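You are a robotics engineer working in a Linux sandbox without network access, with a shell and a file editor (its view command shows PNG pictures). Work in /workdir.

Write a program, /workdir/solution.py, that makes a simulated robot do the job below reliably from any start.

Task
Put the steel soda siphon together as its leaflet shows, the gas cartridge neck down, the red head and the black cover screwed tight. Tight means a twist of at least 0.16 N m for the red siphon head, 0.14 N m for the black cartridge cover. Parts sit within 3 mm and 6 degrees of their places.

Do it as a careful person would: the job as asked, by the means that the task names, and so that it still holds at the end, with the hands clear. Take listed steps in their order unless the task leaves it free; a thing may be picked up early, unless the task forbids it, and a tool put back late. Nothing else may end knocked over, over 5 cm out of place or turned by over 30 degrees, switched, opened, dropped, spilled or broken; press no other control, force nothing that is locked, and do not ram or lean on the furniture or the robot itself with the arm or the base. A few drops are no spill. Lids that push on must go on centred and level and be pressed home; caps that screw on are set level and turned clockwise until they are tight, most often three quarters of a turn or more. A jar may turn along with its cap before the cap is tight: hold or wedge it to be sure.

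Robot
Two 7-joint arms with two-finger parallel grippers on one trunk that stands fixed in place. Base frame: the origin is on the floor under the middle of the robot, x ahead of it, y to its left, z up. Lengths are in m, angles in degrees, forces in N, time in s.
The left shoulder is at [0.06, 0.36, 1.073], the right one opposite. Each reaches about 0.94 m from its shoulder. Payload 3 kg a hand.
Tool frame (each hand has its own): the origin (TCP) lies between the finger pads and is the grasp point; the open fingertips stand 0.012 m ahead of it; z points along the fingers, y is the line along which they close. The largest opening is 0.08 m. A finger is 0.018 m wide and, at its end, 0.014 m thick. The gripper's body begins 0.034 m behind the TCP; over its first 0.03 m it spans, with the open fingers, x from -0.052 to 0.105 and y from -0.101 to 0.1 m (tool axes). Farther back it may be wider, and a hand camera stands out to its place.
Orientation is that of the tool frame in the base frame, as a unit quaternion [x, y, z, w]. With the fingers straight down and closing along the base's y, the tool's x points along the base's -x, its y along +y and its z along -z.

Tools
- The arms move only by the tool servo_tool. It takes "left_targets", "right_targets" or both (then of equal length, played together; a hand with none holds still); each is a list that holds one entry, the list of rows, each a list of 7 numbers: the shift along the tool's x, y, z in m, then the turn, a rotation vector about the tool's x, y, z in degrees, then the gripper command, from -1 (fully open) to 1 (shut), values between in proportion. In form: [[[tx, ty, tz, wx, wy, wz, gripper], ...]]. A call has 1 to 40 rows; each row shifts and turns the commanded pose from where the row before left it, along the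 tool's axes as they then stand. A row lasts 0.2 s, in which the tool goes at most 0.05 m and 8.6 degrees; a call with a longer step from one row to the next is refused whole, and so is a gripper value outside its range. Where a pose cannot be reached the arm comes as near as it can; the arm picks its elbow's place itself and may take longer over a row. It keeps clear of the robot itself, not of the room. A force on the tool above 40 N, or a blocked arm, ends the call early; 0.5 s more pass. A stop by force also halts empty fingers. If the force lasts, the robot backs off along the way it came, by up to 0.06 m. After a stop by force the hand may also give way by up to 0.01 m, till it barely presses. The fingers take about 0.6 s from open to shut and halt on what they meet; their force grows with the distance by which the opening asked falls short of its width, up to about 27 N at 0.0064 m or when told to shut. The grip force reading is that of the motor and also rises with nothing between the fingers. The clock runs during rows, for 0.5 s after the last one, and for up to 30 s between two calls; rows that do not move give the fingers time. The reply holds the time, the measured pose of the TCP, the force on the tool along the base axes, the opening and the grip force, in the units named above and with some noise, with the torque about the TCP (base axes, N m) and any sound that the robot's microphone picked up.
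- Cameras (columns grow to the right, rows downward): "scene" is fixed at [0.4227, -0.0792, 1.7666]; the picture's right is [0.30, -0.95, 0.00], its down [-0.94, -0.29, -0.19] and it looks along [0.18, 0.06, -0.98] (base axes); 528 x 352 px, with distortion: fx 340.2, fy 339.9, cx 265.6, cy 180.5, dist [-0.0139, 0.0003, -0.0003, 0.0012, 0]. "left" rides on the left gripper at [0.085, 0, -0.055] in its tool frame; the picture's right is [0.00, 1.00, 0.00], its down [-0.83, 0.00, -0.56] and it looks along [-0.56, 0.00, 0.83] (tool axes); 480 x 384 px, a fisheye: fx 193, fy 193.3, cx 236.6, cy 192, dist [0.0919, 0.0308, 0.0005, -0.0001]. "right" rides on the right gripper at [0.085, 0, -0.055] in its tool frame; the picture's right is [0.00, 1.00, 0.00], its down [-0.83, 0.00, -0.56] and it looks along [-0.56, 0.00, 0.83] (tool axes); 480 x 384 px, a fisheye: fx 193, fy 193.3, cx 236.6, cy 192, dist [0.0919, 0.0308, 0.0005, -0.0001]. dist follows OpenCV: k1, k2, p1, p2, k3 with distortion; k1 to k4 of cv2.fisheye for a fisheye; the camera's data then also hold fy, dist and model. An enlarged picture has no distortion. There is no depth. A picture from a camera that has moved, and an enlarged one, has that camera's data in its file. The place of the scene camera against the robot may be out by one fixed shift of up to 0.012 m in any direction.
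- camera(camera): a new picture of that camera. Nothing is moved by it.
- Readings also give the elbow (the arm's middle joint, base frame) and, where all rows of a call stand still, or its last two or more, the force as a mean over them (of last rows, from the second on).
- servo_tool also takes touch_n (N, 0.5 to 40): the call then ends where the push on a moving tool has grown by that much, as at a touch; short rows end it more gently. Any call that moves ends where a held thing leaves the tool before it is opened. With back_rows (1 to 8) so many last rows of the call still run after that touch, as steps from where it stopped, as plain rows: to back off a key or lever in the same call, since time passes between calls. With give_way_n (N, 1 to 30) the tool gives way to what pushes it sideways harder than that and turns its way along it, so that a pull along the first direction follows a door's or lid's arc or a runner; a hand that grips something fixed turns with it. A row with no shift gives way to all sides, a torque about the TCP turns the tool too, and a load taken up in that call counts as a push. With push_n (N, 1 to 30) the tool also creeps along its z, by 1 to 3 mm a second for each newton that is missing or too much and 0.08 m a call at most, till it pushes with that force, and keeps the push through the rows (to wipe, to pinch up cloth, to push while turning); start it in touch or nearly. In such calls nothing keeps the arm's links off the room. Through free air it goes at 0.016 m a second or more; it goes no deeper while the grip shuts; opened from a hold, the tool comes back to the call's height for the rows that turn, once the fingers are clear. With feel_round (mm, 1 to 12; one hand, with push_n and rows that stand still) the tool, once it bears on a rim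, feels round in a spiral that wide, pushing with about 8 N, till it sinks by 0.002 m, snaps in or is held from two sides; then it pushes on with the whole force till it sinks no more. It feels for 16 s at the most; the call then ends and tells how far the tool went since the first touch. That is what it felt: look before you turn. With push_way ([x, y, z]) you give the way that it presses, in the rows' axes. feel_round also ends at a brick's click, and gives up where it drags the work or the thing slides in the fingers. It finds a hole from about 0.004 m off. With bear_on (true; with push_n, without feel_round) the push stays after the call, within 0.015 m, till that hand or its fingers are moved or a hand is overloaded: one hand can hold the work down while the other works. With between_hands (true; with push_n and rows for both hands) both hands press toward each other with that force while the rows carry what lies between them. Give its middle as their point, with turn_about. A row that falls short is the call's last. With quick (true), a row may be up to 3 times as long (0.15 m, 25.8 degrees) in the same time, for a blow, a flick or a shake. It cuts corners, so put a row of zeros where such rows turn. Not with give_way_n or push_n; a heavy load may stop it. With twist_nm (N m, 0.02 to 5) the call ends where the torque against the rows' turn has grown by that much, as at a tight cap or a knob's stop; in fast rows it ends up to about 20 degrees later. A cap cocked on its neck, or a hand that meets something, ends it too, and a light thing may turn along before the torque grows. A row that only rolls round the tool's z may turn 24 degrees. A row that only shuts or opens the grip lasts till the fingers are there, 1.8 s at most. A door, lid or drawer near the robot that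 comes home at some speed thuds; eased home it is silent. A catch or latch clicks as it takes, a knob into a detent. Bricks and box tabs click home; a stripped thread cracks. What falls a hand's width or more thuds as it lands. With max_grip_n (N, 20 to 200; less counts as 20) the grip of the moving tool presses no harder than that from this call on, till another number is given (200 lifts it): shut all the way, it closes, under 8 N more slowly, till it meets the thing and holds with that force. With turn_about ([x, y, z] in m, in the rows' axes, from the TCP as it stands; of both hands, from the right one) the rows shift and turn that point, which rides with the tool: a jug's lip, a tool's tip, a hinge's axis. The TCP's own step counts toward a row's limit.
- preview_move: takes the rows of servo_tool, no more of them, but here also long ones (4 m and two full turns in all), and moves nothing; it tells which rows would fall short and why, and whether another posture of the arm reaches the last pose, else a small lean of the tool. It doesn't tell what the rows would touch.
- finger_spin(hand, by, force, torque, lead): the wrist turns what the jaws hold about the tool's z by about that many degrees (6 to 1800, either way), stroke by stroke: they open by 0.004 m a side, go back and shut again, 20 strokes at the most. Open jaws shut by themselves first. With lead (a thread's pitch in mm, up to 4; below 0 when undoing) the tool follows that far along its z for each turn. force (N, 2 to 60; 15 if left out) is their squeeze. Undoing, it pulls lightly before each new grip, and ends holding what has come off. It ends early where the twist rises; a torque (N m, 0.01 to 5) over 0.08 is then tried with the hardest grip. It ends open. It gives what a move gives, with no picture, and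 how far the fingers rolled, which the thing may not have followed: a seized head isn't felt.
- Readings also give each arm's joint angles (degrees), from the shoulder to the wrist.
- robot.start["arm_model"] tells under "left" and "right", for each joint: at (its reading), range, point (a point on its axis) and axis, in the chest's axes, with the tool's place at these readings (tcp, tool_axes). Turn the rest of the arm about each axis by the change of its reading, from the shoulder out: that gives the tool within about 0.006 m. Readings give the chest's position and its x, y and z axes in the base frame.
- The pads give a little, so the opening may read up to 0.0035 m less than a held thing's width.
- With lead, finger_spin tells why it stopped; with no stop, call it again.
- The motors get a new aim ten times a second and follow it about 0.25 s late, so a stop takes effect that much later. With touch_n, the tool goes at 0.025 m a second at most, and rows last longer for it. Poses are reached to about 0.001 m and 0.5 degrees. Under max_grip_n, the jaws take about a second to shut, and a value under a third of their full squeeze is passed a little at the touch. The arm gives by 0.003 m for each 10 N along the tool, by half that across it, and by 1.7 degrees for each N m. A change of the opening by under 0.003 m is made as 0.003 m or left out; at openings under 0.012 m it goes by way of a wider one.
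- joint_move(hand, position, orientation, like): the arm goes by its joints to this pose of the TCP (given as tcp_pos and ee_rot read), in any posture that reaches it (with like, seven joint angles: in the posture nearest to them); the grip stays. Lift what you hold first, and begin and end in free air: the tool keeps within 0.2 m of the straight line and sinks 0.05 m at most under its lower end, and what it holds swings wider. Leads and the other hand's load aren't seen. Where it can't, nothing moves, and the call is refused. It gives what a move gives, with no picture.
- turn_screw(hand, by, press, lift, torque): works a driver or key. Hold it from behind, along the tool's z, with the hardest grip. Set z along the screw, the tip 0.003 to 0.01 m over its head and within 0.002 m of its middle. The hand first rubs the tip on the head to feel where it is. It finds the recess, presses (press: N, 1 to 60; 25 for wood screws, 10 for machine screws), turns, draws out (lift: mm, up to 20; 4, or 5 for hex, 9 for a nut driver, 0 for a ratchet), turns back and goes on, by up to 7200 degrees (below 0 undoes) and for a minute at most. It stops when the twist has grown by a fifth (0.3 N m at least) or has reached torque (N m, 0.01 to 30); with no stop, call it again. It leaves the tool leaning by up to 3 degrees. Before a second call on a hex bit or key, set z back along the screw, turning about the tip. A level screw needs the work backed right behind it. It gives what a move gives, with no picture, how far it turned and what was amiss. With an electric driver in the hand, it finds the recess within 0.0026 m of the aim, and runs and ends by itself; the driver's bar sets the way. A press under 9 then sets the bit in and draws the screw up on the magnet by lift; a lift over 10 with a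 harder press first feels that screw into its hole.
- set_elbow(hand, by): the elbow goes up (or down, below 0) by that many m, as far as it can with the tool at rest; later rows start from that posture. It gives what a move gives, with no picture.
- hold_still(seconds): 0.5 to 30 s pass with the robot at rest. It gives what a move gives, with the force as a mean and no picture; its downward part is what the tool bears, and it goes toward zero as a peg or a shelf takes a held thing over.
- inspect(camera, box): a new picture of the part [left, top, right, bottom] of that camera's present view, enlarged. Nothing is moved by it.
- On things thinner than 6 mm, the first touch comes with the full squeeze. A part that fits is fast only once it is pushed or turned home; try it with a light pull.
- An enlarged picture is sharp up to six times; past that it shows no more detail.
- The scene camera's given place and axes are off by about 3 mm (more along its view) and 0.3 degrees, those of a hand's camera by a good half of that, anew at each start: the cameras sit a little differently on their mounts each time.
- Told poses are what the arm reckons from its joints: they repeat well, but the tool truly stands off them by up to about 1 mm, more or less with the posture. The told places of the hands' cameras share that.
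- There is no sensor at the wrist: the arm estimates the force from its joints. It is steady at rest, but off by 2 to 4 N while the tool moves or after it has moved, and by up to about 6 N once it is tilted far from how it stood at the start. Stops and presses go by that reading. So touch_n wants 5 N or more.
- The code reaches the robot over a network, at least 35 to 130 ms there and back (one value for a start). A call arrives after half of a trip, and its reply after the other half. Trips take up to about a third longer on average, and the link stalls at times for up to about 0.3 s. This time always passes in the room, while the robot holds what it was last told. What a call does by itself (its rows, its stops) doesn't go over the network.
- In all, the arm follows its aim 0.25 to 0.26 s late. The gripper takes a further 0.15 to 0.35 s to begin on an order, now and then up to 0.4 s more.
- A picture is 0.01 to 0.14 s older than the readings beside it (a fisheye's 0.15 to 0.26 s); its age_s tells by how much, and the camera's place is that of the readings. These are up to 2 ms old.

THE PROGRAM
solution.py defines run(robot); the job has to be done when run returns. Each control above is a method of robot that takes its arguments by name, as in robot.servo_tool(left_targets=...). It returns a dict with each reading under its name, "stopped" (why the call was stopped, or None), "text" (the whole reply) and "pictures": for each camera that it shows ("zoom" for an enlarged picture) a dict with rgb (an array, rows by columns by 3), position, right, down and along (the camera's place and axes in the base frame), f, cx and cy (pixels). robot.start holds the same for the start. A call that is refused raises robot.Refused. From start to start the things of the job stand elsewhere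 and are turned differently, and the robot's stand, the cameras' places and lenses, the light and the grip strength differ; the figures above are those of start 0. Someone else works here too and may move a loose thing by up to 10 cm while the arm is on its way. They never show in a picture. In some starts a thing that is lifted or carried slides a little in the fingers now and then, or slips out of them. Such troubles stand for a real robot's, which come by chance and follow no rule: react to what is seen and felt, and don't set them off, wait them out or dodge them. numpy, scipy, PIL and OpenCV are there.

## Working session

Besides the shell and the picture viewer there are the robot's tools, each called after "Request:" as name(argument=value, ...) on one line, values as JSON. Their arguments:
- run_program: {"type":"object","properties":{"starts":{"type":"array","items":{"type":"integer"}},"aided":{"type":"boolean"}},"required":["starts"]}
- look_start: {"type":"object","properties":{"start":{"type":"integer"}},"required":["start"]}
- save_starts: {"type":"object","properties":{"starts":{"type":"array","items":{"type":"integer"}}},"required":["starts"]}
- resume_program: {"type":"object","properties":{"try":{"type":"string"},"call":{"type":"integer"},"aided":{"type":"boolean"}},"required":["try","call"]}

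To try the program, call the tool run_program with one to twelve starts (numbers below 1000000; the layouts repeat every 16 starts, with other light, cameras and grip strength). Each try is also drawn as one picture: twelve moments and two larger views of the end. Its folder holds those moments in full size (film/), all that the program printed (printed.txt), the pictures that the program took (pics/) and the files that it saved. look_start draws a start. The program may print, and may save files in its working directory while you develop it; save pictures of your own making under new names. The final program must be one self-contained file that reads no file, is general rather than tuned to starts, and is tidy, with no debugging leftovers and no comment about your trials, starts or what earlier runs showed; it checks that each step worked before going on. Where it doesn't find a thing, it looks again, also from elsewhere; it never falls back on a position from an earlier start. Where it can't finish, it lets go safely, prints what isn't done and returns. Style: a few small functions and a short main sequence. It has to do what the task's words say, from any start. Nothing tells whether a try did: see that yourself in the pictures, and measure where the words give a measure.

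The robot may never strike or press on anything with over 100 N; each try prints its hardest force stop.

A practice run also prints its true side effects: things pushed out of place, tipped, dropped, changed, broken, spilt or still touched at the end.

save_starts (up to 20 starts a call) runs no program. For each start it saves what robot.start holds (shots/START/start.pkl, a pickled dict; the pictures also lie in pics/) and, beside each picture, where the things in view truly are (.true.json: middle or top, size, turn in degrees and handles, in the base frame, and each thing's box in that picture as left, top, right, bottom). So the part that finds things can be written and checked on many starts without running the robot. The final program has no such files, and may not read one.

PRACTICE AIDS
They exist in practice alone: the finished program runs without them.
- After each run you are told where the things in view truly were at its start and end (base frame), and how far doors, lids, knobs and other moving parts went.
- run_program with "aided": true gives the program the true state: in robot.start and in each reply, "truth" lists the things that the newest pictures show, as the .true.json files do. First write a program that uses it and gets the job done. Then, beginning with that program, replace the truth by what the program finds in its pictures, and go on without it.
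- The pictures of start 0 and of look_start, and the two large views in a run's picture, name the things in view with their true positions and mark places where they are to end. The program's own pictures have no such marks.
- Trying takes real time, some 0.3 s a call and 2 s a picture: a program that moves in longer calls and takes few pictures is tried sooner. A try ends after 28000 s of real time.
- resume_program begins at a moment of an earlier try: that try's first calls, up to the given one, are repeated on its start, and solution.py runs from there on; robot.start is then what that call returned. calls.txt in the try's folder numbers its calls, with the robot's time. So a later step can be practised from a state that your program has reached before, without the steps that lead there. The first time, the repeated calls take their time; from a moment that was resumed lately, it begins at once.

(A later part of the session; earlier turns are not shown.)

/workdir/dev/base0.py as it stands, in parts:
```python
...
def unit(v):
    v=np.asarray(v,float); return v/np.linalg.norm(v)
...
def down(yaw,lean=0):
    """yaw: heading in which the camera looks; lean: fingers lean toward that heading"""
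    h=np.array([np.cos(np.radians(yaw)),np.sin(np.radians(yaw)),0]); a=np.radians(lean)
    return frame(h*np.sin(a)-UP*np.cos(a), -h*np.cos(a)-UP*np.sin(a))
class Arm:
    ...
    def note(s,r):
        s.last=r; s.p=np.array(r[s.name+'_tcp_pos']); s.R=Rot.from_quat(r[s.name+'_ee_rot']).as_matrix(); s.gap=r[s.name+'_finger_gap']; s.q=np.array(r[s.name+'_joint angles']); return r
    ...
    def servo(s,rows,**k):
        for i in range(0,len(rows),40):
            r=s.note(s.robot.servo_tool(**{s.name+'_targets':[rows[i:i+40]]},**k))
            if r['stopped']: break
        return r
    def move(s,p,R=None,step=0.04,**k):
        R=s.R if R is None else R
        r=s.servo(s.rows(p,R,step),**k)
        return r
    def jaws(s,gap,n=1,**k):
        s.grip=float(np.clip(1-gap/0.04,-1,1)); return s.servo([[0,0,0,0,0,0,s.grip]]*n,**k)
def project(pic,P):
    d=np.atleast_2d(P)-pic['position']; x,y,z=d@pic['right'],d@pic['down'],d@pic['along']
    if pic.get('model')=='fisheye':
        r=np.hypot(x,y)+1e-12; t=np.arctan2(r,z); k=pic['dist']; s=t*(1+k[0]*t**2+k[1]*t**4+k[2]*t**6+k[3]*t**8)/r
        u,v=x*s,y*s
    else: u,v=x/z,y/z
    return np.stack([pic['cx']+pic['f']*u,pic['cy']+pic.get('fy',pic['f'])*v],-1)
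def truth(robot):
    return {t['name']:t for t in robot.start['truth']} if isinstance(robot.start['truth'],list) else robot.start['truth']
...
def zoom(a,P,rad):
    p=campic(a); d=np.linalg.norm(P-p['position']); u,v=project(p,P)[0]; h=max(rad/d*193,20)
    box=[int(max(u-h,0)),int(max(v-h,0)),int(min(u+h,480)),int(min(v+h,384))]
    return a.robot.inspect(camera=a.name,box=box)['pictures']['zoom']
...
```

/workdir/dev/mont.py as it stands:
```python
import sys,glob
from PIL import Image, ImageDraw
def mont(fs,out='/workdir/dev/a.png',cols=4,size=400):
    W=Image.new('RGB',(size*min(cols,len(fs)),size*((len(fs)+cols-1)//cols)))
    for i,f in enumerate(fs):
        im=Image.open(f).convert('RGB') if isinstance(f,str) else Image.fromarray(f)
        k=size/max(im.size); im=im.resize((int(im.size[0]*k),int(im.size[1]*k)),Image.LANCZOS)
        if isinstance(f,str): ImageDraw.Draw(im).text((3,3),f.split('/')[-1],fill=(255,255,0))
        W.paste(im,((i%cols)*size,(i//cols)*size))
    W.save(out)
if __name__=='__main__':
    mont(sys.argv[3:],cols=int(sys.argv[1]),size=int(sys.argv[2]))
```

View /workdir/dev/a.png

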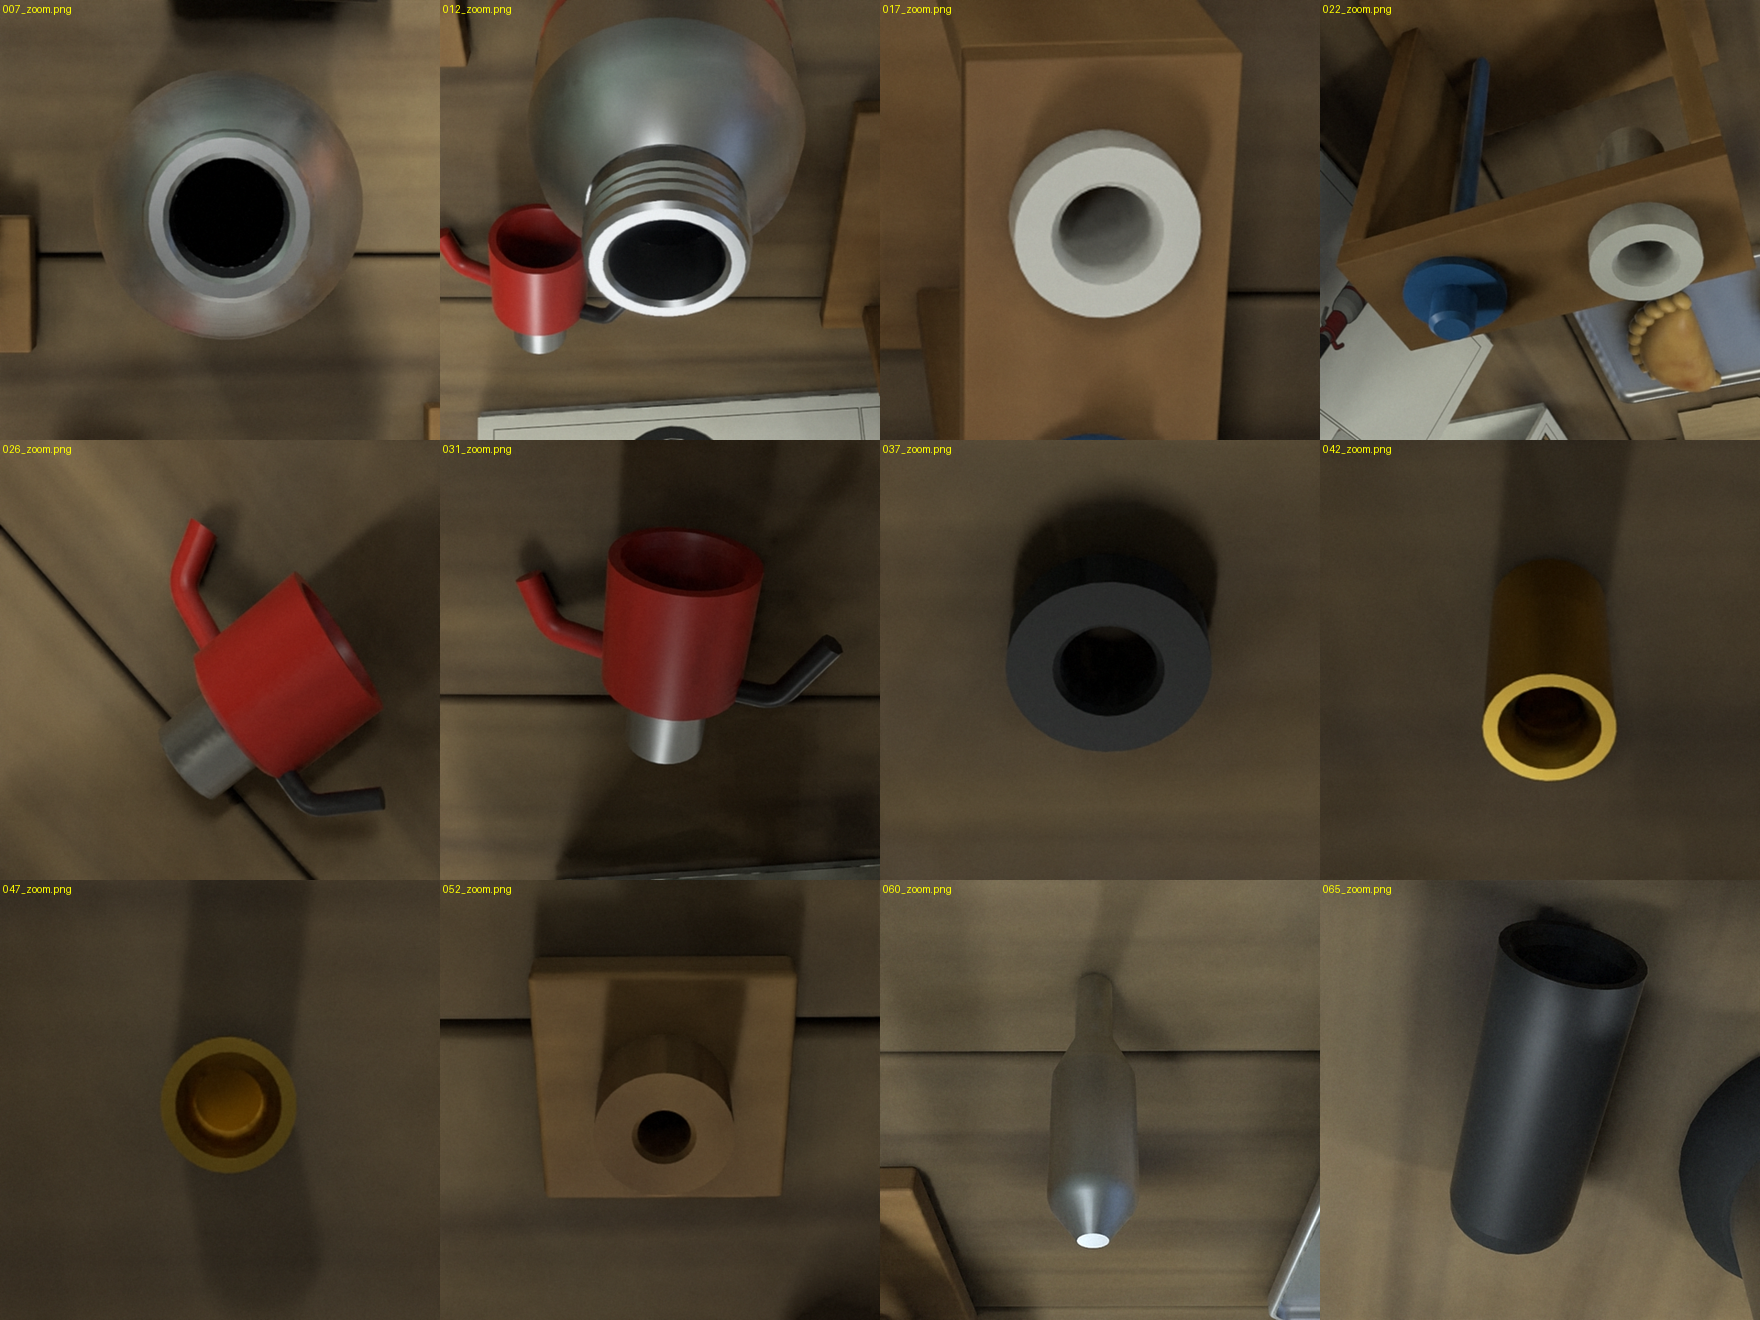

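```bash
cd /workdir; cat > dev/tools.py <<'E'
import json,glob,sys
import numpy as np, cv2
from PIL import Image
sys.path.insert(0,'/workdir/dev')
from base0 import project,unit
from mont import mont
def load(f):
    d=json.load(open(f.replace('.png','.json')))
    for k in ['position','right','down','along']: d[k]=np.array(d[k])
    d['rgb']=np.array(Image.open(f).convert('RGB')); return d
def rect(pic,o,u,v,half,n=600,grid=0.005,gain=1.0):
    s=np.linspace(-half,half,n); U,V=np.meshgrid(s,-s)
    P=np.asarray(o)+U[...,None]*np.asarray(u,float)+V[...,None]*np.asarray(v,float)
    q=project(pic,P.reshape(-1,3)).reshape(n,n,2).astype(np.float32)
    im=cv2.remap(pic['rgb'],q[...,0],q[...,1],cv2.INTER_CUBIC)
    im=(255*np.clip(im/255*gain,0,1)**0.8).astype(np.uint8)
    if grid:
        ov=im.copy()
        for k in range(-int(half/grid),int(half/grid)+1):
            x=int(round((k*grid+half)/2/half*(n-1)))
            c=(255,255,0) if k==0 else (0,255,255) if k%2==0 else (0,140,0)
            cv2.line(ov,(x,0),(x,n),c,1); cv2.line(ov,(0,x),(n,x),c,1)
        im=cv2.addWeighted(im,0.7,ov,0.3,0)
    return im
def side(pic,o,axis,half,**k):
    axis=unit(axis); u=unit(np.cross(np.asarray(o)-pic['position'],axis)); return rect(pic,o,u,axis,half,**k)
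E
python3 - <<'E'
import sys; sys.path.insert(0,'/workdir/dev')
from tools import *
L=lambda n:load(f'/workdir/runs/004_start0/pics/{n:03d}_zoom.png')
X,Y,Z=np.eye(3)
ims=[rect(L(7),[0.619,-0.069,0.905],X,Y,0.02),rect(L(17),[0.736,0.046,0.888],X,Y,0.02),rect(L(37),[0.758,-0.229,0.748],X,Y,0.02,gain=2),
rect(L(42),[0.541,-0.176,0.772],X,Y,0.02),rect(L(26),[0.788,-0.126,0.761],X,Y,0.06),side(L(60),[0.618,0.142,0.773],Z,0.04)]
mont(ims,cols=3,size=600)
E
```

```text
(no output)
```

View /workdir/dev/a.png

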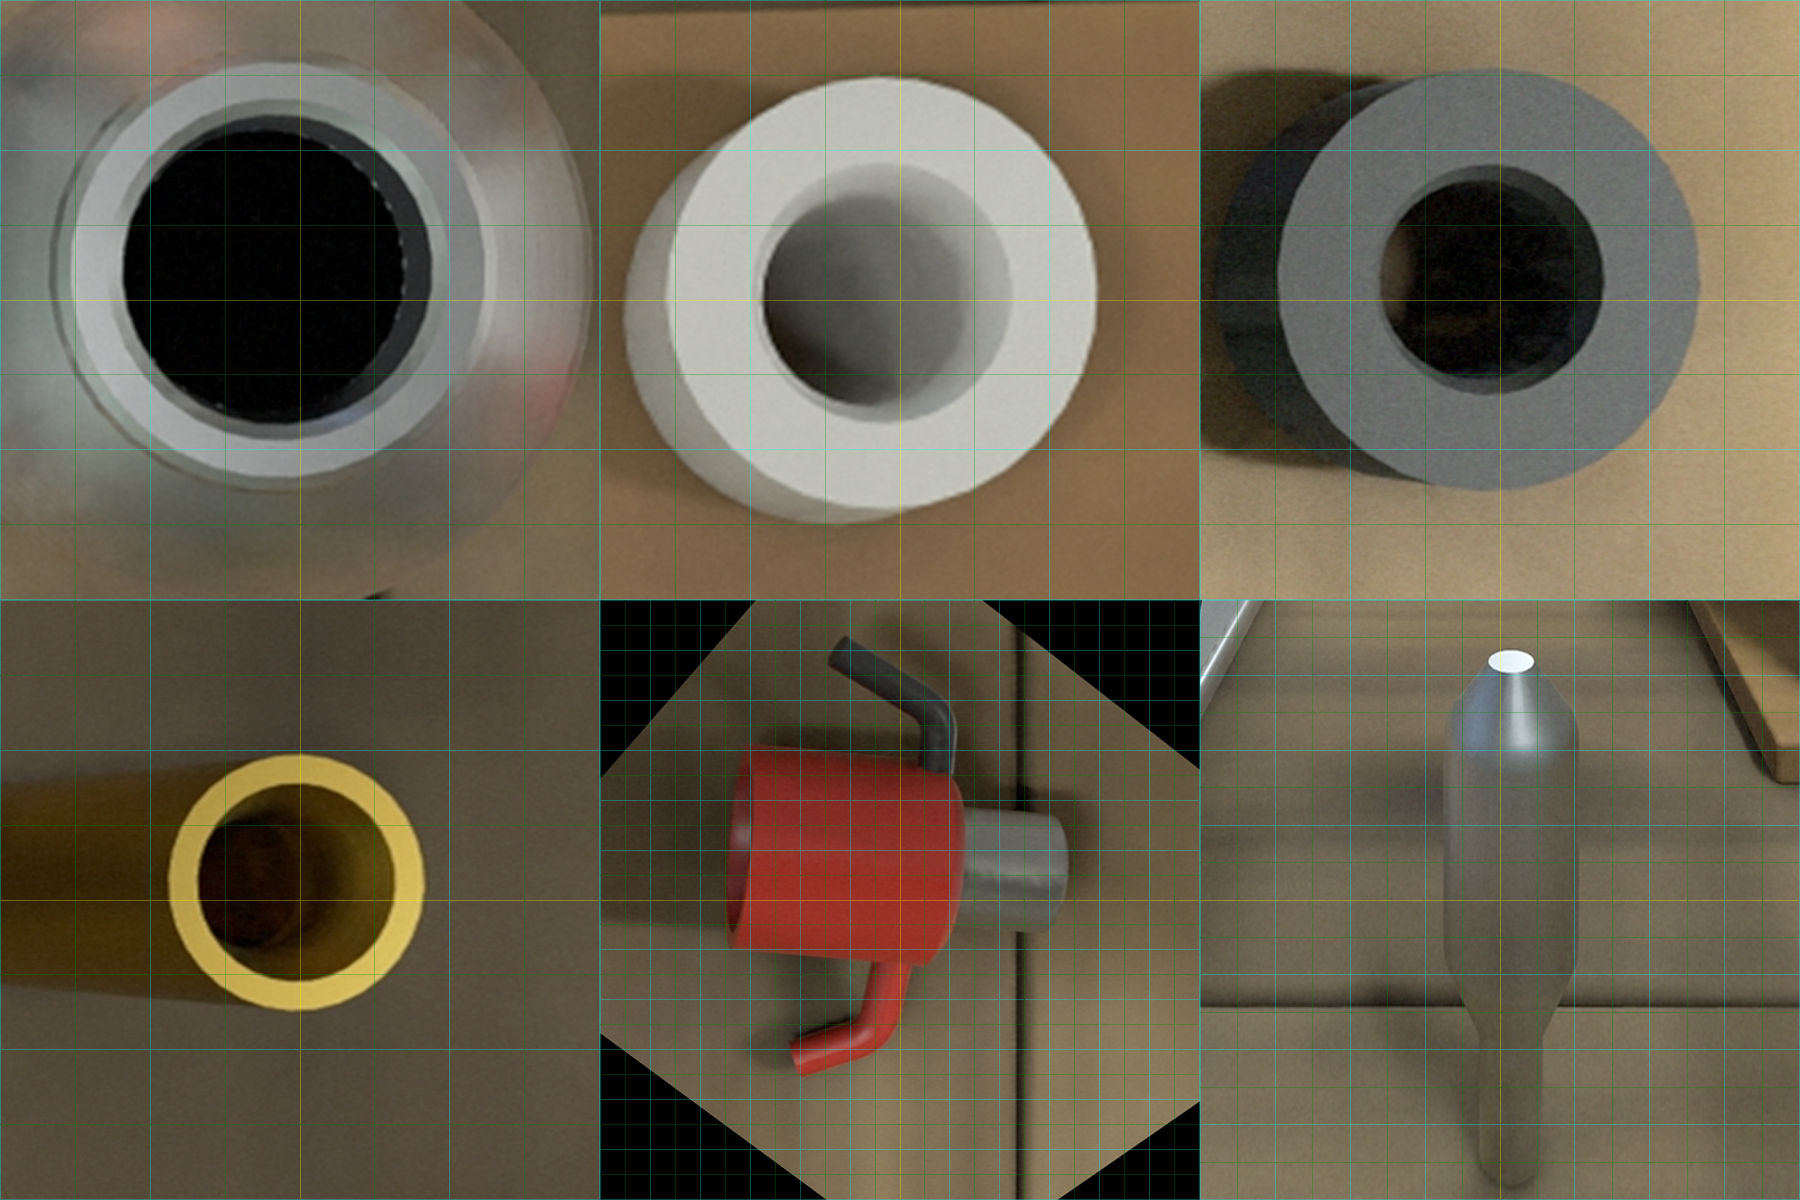

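```bash
cd /workdir; cat dev/base0.py > solution.py; cat >> solution.py <<'E'
def jm(a,p,R,**k):
    r=a.note(a.robot.joint_move(hand=a.name,position=[float(v) for v in p],orientation=[float(v) for v in Rot.from_matrix(R).as_quat()],**k)); print('jm',r['time'],r['stopped'],a.p,a.q); return r
def run(robot):
    T=truth(robot)
    a=Arm(robot,'right'); l=Arm(robot,'left')
    C=lambda n:np.array(T[n]['centre'])
    F=C('steel siphon flask')
    jm(l,[0.55,0.2,1.1],down(-90,55))
    jm(a,[0.55,-0.03,1.05],down(0))
    zoom(l,a.p+[0,0,0.05],0.15); zoom(l,a.p+[0,0,0.0],0.04)
    robot.camera(camera='right'); zoom(a,a.p,0.05)
    a.jaws(0.03)
    jm(a,[0.55,-0.05,1.05],down(90))
    zoom(l,a.p+[0,0,0.05],0.15); zoom(l,a.p+[0,0,0.0],0.04)
    robot.camera(camera='right'); zoom(a,a.p,0.03)
    a.jaws(0.08)
    jm(l,[0.45,0.45,1.15],down(0))
    jm(a,[F[0],F[1],1.0],down(0))
    a.move([F[0],F[1],0.895]); r=a.jaws(0,1); print(r['text'])
    r=a.servo([[0,0,0,0,0,3,1]]*8,twist_nm=0.5); print(r['text'])
    robot.camera(camera='scene')
    r=a.move(a.p+[0,0,0.01],step=0.002,touch_n=15); print(r['text'])
    r=robot.hold_still(seconds=1); print(r['text'])
    r=robot.camera(camera='scene'); print(r['truth'][0])
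    r=a.move([a.p[0],a.p[1],0.895],step=0.002,touch_n=15)
    a.jaws(0.08); a.move([F[0],F[1],1.05])
E
```

```text
(no output)
```

Request:
run_program(starts=[0], aided=true)

```text
start 0: the program ran to its end; ended at 32 s after 25 calls; force stops 0; side effects: none; picture: runs/005_start0/film.png
truly, at the start (base frame, m): steel siphon flask middle [0.619, -0.069, 0.822], turned 106.0 degrees; white level sleeve middle [0.736, 0.046, 0.864], turned -88.0 degrees; blue riser tube middle [0.792, 0.048, 0.824], turned -88.0 degrees; siphon gasket middle [0.758, -0.229, 0.744], turned 133.0 degrees; brass gas valve middle [0.541, -0.176, 0.756], turned 177.0 degrees; gas cartridge middle [0.618, 0.142, 0.773], turned -106.0 degrees; red siphon head middle [0.788, -0.126, 0.76], turned 85.0 degrees; black cartridge cover middle [0.538, -0.056, 0.756], turned -92.0 degrees; empanada middle [0.597, 0.275, 0.759], turned -86.0 degrees; empanada middle [0.68, 0.275, 0.759], turned -93.0 degrees; baking tray middle [0.675, 0.275, 0.745], turned -90.0 degrees; empanada middle [0.763, 0.275, 0.759], turned -88.0 degrees; tube holder middle [0.764, 0.047, 0.81], turned -88.0 degrees; empanada box inner wall middle [0.675, 0.393, 0.741], turned to 0.0 degrees (shut 90.0, open 0.0); empanada box wall top middle [0.675, 0.418, 0.741], turned to -0.0 degrees (shut 90.0, open 0.0); empanada box left front ear middle [0.546, 0.442, 0.741], turned to -0.0 degrees (shut 90.0, open 0.0)
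truly, at the end (base frame, m): steel siphon flask middle [0.617, -0.069, 0.822], turned 81.0 degrees; white level sleeve middle [0.736, 0.046, 0.864], turned -88.0 degrees; blue riser tube middle [0.792, 0.048, 0.824], turned -88.0 degrees; siphon gasket middle [0.758, -0.229, 0.744], turned 133.0 degrees; brass gas valve middle [0.541, -0.176, 0.756], turned 177.0 degrees; gas cartridge middle [0.618, 0.142, 0.773], turned -106.0 degrees; red siphon head middle [0.788, -0.126, 0.76], turned 85.0 degrees; black cartridge cover middle [0.538, -0.056, 0.756], turned -92.0 degrees; cartridge holder middle [0.655, -0.165, 0.753], turned -90.0 degrees; tube holder middle [0.764, 0.047, 0.81], turned -88.0 degrees; empanada box left front ear middle [0.546, 0.442, 0.741], turned to -0.0 degrees (shut 90.0, open 0.0); empanada box left side middle [0.546, 0.543, 0.741], turned to 0.0 degrees (shut 90.0, open 0.0); soda siphon leaflet middle [0.987, 0.048, 0.873], turned -84.0 degrees
truly, parts that move: empanada box inner wall turns from 90 (shut) to 0 (open) degrees: 0 at the start, 0 to 0 on the way, 0 at the end; empanada box wall top turns from 90 (shut) to 0 (open) degrees: -0 at the start, -0 to -0 on the way, -0 at the end; empanada box left front ear turns from 90 (shut) to 0 (open) degrees: -0 at the start, -0 to -0 on the way, -0 at the end; empanada box left side turns from 90 (shut) to 0 (open) degrees: 0 at the start, 0 to 0 on the way, 0 at the end
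0.0], [-0.0003, 0.0, 1.0]]
time: 22.7
left_tcp_pos: [0.4494, 0.4503, 1.1502]
left_ee_rot: [-0.001, 1.0, 0.001, 0.0]
left_force: [-1.8, 0.7, -1.1]
left_torque: [-0.05, -0.22, 0.06]
left_finger_gap: 0.08
left_gripper_force: 0.1
left_joint angles: [31.9, -36.8, -36.2, 134.6, -21.3, 77.4, 6.5]
left_elbow: [-0.03, 0.4729, 1.366]
right_tcp_pos: [0.6191, -0.0687, 0.9012]
right_ee_rot: [0.206, 0.979, 0.0, 0.001]
right_force: [-2.1, -2.2, 13.3]
right_torque: [-0.48, 0.22, 0.0]
right_finger_gap: 0.0299
right_gripper_force: 27.4
right_joint angles: [70.2, 36.5, -47.4, 107.3, 34.1, 51.4, 30.0]
right_elbow: [0.1959, -0.161, 1.294]
right joints allow a turn about the tool's z of: [100.0, -260.0]
chest position: [-0.0004, 0.0, 1.073]
chest axes: [[1.0, 0.0, 0.0004], [0.0, 1.0, 0.0], [-0.0004, 0.0, 1.0]]
time: 24.7
left_tcp_pos: [0.4499, 0.4503, 1.15]
left_ee_rot: [-0.001, 1.0, 0.001, 0.0]
left_force: [-1.8, 0.9, -1.2]
left_torque: [-0.07, -0.22, 0.05]
left_finger_gap: 0.08
left_gripper_force: 0.1
left_joint angles: [31.9, -36.8, -36.2, 134.6, -21.3, 77.4, 6.5]
left_elbow: [-0.03, 0.4729, 1.366]
right_tcp_pos: [0.6183, -0.0689, 0.9033]
right_ee_rot: [0.209, 0.978, 0.0, 0.0]
right_force: [-0.5, -1.4, -5.0]
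right_torque: [0.06, -0.09, -0.05]
right_finger_gap: 0.0299
right_gripper_force: 27.0
right_joint angles: [70.5, 36.1, -47.6, 107.5, 33.7, 51.5, 30.5]
right_elbow: [0.195, -0.163, 1.2962]
right joints allow a turn about the tool's z of: [100.0, -260.0]
chest position: [0.0001, 0.0, 1.073]
chest axes: [[1.0, 0.0, -0.0001], [0.0, 1.0, 0.0], [0.0001, 0.0, 1.0]]
time: 26.4
left_tcp_pos: [0.4499, 0.4503, 1.15]
left_ee_rot: [-0.001, 1.0, 0.001, 0.0]
left_force: [-1.7, 0.9, -1.2]
left_mean force: [-1.75, 0.85, -1.21]
left_torque: [-0.07, -0.22, 0.06]
left_finger_gap: 0.08
left_gripper_force: 0.0
left_joint angles: [31.9, -36.8, -36.2, 134.6, -21.3, 77.4, 6.5]
left_elbow: [-0.03, 0.4729, 1.366]
right_tcp_pos: [0.6184, -0.0688, 0.9036]
right_ee_rot: [0.209, 0.978, 0.0, 0.0]
right_force: [-0.5, -1.4, -4.9]
right_mean force: [-0.6, -1.42, -4.92]
right_torque: [0.06, -0.08, -0.05]
right_finger_gap: 0.0299
right_gripper_force: 26.6
right_joint angles: [70.5, 36.1, -47.6, 107.5, 33.7, 51.5, 30.5]
right_elbow: [0.195, -0.163, 1.2962]
chest position: [0.0001, 0.0, 1.073]
chest axes: [[1.0, 0.0, -0.0001], [0.0, 1.0, 0.0], [0.0001, 0.0, 1.0]]
{'name': 'steel siphon flask', 'centre': [0.617, -0.069, 0.825], 'size': [0.08, 0.08, 0.165], 'yaw': 81.0, 'tilt': 0, 'foot_top_z': [0.743, 0.908]}
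```

```bash
cd /workdir; grep -v "^left_\|^chest\|elbow\|allow" runs/005*/printed.txt | cut -c1-250; python3 dev/mont.py 4 440 $(ls runs/005*/pics/*.png | grep -v 000_ | grep -v scene)
```

```text
jm 3.3 None [0.5498 0.2001 1.1002] [ 96.3 -73.2 -79.  133.9 -25.9  47.5 -58.4]
jm 5.2 None [ 0.5496 -0.0296  1.0498] [3.39e+01 8.40e+00 1.00e-01 1.11e+02 0.00e+00 6.06e+01 3.39e+01]
jm 10.0 None [ 0.5502 -0.0498  1.0499] [ 19.7   6.8  13.1 113.3  -1.8  60.2 -56.6]
jm 15.0 None [0.4496 0.4504 1.1501] [ 31.8 -36.8 -36.2 134.6 -21.3  77.4   6.6]
jm 17.7 None [ 0.6193 -0.0691  0.9998] [ 71.7  26.3 -50.1 104.4  23.3  60.1  12.7]
time: 20.4
right_tcp_pos: [0.6197, -0.0694, 0.9015]
right_ee_rot: [0.0, 1.0, 0.003, 0.002]
right_force: [-1.2, -1.3, 12.4]
right_mean force: [0.55, -1.01, 7.26]
right_torque: [0.09, -0.05, 0.24]
right_finger_gap: 0.0299
right_gripper_force: 26.8
right_joint angles: [67.5, 34.7, -44.1, 107.7, 31.3, 50.1, 7.7]
time: 22.7
right_tcp_pos: [0.6191, -0.0687, 0.9012]
right_ee_rot: [0.206, 0.979, 0.0, 0.001]
right_force: [-2.1, -2.2, 13.3]
right_torque: [-0.48, 0.22, 0.0]
right_finger_gap: 0.0299
right_gripper_force: 27.4
right_joint angles: [70.2, 36.5, -47.4, 107.3, 34.1, 51.4, 30.0]
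time: 24.7
right_tcp_pos: [0.6183, -0.0689, 0.9033]
right_ee_rot: [0.209, 0.978, 0.0, 0.0]
right_force: [-0.5, -1.4, -5.0]
right_torque: [0.06, -0.09, -0.05]
right_finger_gap: 0.0299
right_gripper_force: 27.0
right_joint angles: [70.5, 36.1, -47.6, 107.5, 33.7, 51.5, 30.5]
time: 26.4
right_tcp_pos: [0.6184, -0.0688, 0.9036]
right_ee_rot: [0.209, 0.978, 0.0, 0.0]
right_force: [-0.5, -1.4, -4.9]
right_mean force: [-0.6, -1.42, -4.92]
right_torque: [0.06, -0.08, -0.05]
right_finger_gap: 0.0299
right_gripper_force: 26.6
right_joint angles: [70.5, 36.1, -47.6, 107.5, 33.7, 51.5, 30.5]
{'name': 'steel siphon flask', 'centre': [0.617, -0.069, 0.825], 'size': [0.08, 0.08, 0.165], 'yaw': 81.0, 'tilt': 0, 'foot_top_z': [0.743, 0.908]}
```

View /workdir/dev/a.png

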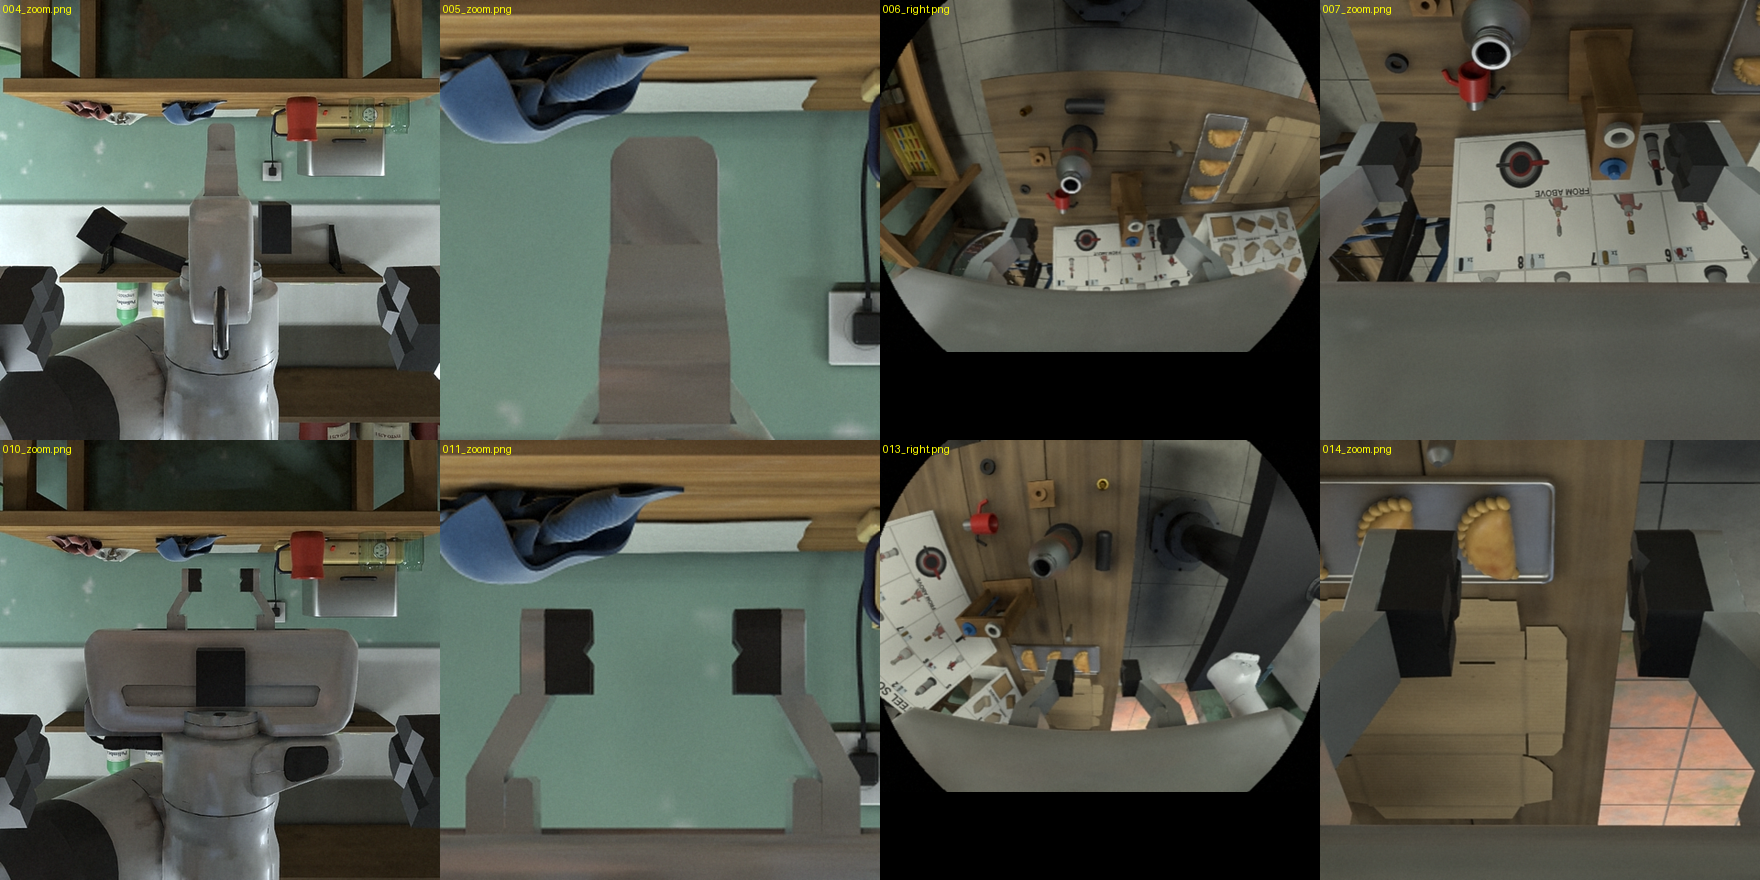

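```bash
cd /workdir; grep -l leaflet shots/*/pics/*.true.json | head; ls runs/005*/pics; python3 - <<'E'
import sys; sys.path.insert(0,'/workdir/dev')
from tools import *
L=lambda n:load(f'/workdir/runs/005_start0/pics/{n:03d}_zoom.png')
X,Y,Z=np.eye(3)
ims=[rect(L(4),[0.5496,-0.0296,1.0498+0.08],-X,Z,0.14,grid=0.01,n=700),rect(L(10),[0.5502,-0.0498,1.0499+0.08],X,Z,0.14,grid=0.01,n=700),rect(L(11),[0.5502,-0.0498+0.009,1.0499+0.01],X,Z,0.04,n=700)]
mont(ims,cols=3,size=640)
E
```

```text
000_left.json
000_left.png
000_right.json
000_right.png
000_scene.json
000_scene.png
004_zoom.json
004_zoom.png
005_zoom.json
005_zoom.png
006_right.json
006_right.png
007_zoom.json
007_zoom.png
010_zoom.json
010_zoom.png
011_zoom.json
011_zoom.png
013_right.json
013_right.png
014_zoom.json
014_zoom.png
022_scene.json
022_scene.png
025_scene.json
025_scene.png
```

View /workdir/dev/a.png

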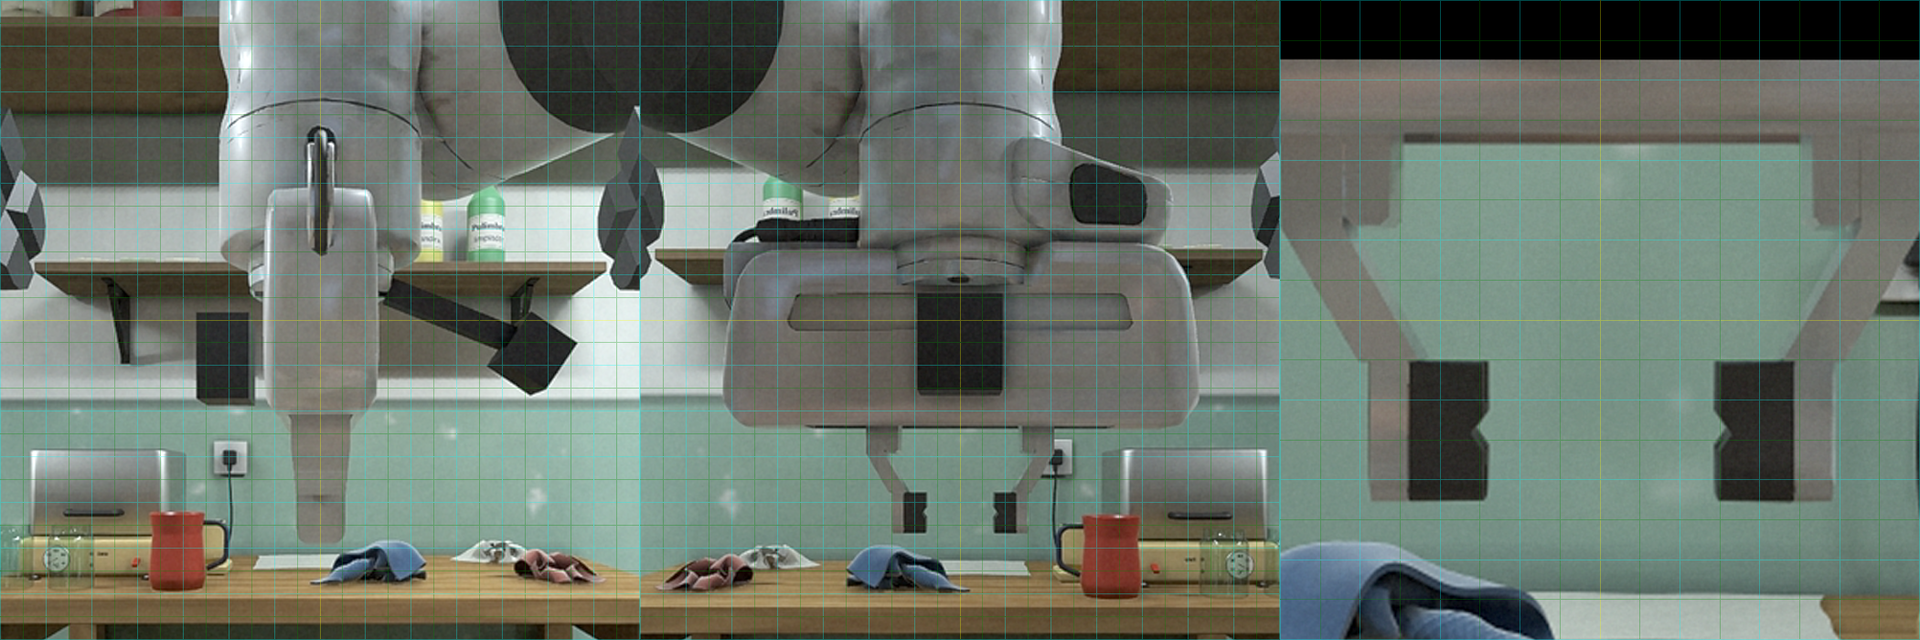

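```bash
cd /workdir; mkdir -p src; cat > src/a_geom.py <<'E'
"""Puts the steel soda siphon together in the order of its leaflet."""
import itertools
from collections import namedtuple

import cv2
import numpy as np
from scipy.spatial.transform import Rotation

X, Y, UP = np.eye(3)
TABLE = 0.74


class Trouble(Exception):
    """A step that did not work."""


# ---------------------------------------------------------------- geometry

def unit(v):
    return v / np.maximum(np.linalg.norm(v, axis=-1, keepdims=True), 1e-12)


def heading(degrees):
    return turn(UP, degrees)[:3, 0]


def angle(a, b):
    return np.degrees(np.arccos(np.clip(unit(a) @ unit(b), -1, 1)))


def shift(*xyz):
    pose = np.eye(4)
    pose[:3, 3] = np.ravel(xyz)
    return pose


def turn(axis, degrees):
    pose = np.eye(4)
    pose[:3, :3] = Rotation.from_rotvec(degrees * np.asarray(axis), degrees=True).as_matrix()
    return pose


def frame(origin, z, x=(0.8, 0.5, 0.3)):
    """The pose at origin with this z axis and its x axis as near to x as can be."""
    pose = shift(origin)
    y = unit(np.cross(z, x))
    pose[:3, :3] = np.column_stack([np.cross(y, unit(z)), y, unit(z)])
    return pose


def apply(pose, points):
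    return points @ np.swapaxes(pose[..., :3, :3], -1, -2) + pose[..., None, :3, 3]


inverse = np.linalg.inv
E
cat > src/d_arm.py <<'E'

# ---------------------------------------------------------------- room and arms

Block = namedtuple("Block", "pose half radius")   # a box, widened by radius round its z axis


def distance(block, points):
    local = np.abs(apply(inverse(block.pose), points)) - block.half
    side = np.hypot(*np.maximum(local[:, :2], 0).T) - block.radius
    return np.hypot(np.maximum(side, 0), np.maximum(local[:, 2], 0))


def balls(low, high, radius, margin=0.0):
    """Balls (x, y, z, r) that fill a box given in mm."""
    ticks = [np.linspace(a + radius, b - radius, int((b - a) / (1.6 * radius) + 0.8)) for a, b in zip(low, high)]
    return np.array([[*p, radius + margin] for p in itertools.product(*ticks)]) / 1000


PALM = np.vstack([balls((-22, -103, -112), (22, 103, -34), 12, 3),
                  balls((-52, -17, -84), (-28, 17, -44), 9, 4),
                  balls((72, -19, -86), (112, 19, -47), 12, 4),
                  balls((22, -12, -100), (80, 12, -68), 12, 4),
                  balls((-30, -100, -160), (30, 100, -105), 27, 4)])
FINGER = np.vstack([balls((-9, 0, -5), (9, 15, 12.5), 3), balls((-11, 10, -34), (11, 27, -5), 6)])


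def hand_balls(gap):
    finger = FINGER + [0, gap / 2, 0, 0]
    return np.vstack([PALM, finger, finger * [1, -1, 1, 1]])


class Chain:
    """The kinematics of one arm, for many postures at once."""

    def __init__(self, model, chest):
        self.at, self.axes = np.array(model["at"]), unit(np.array(model["axis"]))
        self.points = np.array(model["point"]) + chest
        self.low, self.high = np.array(model["range"]).T
        self.tool = frame(model["tcp"] + chest, *np.array(model["tool_axes"])[[2, 0]])

    def links(self, q):
        """The joints' points and axes and the tool's pose for each row of joint angles."""
        pose, points, axes = np.tile(np.eye(4), (len(q), 1, 1)), [], []
        for point, axis, degrees in zip(self.points, self.axes, (q - self.at).T):
            points.append(apply(pose, point[None])[:, 0])
            axes.append(pose[:, :3, :3] @ axis)
            pose[:, :3, :3] = pose[:, :3, :3] @ Rotation.from_rotvec(np.outer(degrees, axis), True).as_matrix()
            pose[:, :3, 3] = points[-1] - pose[:, :3, :3] @ point
        return np.stack(points, 1), np.stack(axes, 1), pose @ self.tool
E
python3 - <<'E'
import sys,pickle; sys.path.insert(0,'/workdir/dev')
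exec(open('/workdir/src/a_geom.py').read()); exec(open('/workdir/src/d_arm.py').read())
from base0 import project
from mont import mont
print(len(PALM),len(FINGER))
ims=[]
for s in [0,5,6,8,9,11]:
    d=pickle.load(open(f'/workdir/shots/{s}/start.pkl','rb')); pic=d['pictures']['scene']; im=cv2.resize(pic['rgb'],None,fx=1.2,fy=1.2)
    for h in ['left','right']:
        c=Chain(d['arm_model'][h],np.array(d['chest position']))
        P,A,T=c.links(np.array([d[h+'_joint angles']])); P,A,T=P[0],A[0],T[0]
        if s==0: print(T.round(3),d[h+'_tcp_pos'],d[h+'_ee_rot'])
        B=[(P[5],.055,(255,0,0)),(P[5]+.075*A[5],.055,(0,255,0)),(P[5]-.075*A[5],.055,(0,0,255)),(P[3],.06,(255,0,0)),(T[:3,3]-.15*T[:3,2],.048,(255,255,0)),(T[:3,3]-.24*T[:3,2],.048,(255,255,0))]
        ax=A[4]*np.sign(A[4]@(P[5]-P[3]))
        B+=[(P[5]-k*ax,.055,(255,0,255)) for k in (.12,.24)]
        for p,r,col in B:
            u=project(pic,p)[0]*1.2; rr=r/((p-pic['position'])@pic['along'])*pic['f']*1.2
            if rr>0: cv2.circle(im,(int(u[0]),int(u[1])),int(rr),col,1)
    ims.append(im)
mont(ims,cols=3,size=630)
from PIL import Image
a=np.array(Image.open('/workdir/dev/a.png')); Image.fromarray(np.vstack([a[:420],a[630:1050]])).save('/workdir/dev/a.png')
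E
```

```text
190 66
[[-1.000e+00  1.000e-03  2.000e-03  5.880e-01]
 [ 1.000e-03  1.000e+00 -0.000e+00  2.140e-01]
 [-2.000e-03 -0.000e+00 -1.000e+00  1.017e+00]
 [ 0.000e+00  0.000e+00  0.000e+00  1.000e+00]] [0.5875, 0.2139, 1.0165] [0.0, 1.0, 0.0, 0.001]
[[-1.    -0.002 -0.     0.595]
 [-0.002  1.     0.    -0.365]
 [ 0.     0.    -1.     1.055]
 [ 0.     0.     0.     1.   ]] [0.5946, -0.3648, 1.0545] [0.0, 1.0, 0.0, 0.0]
```

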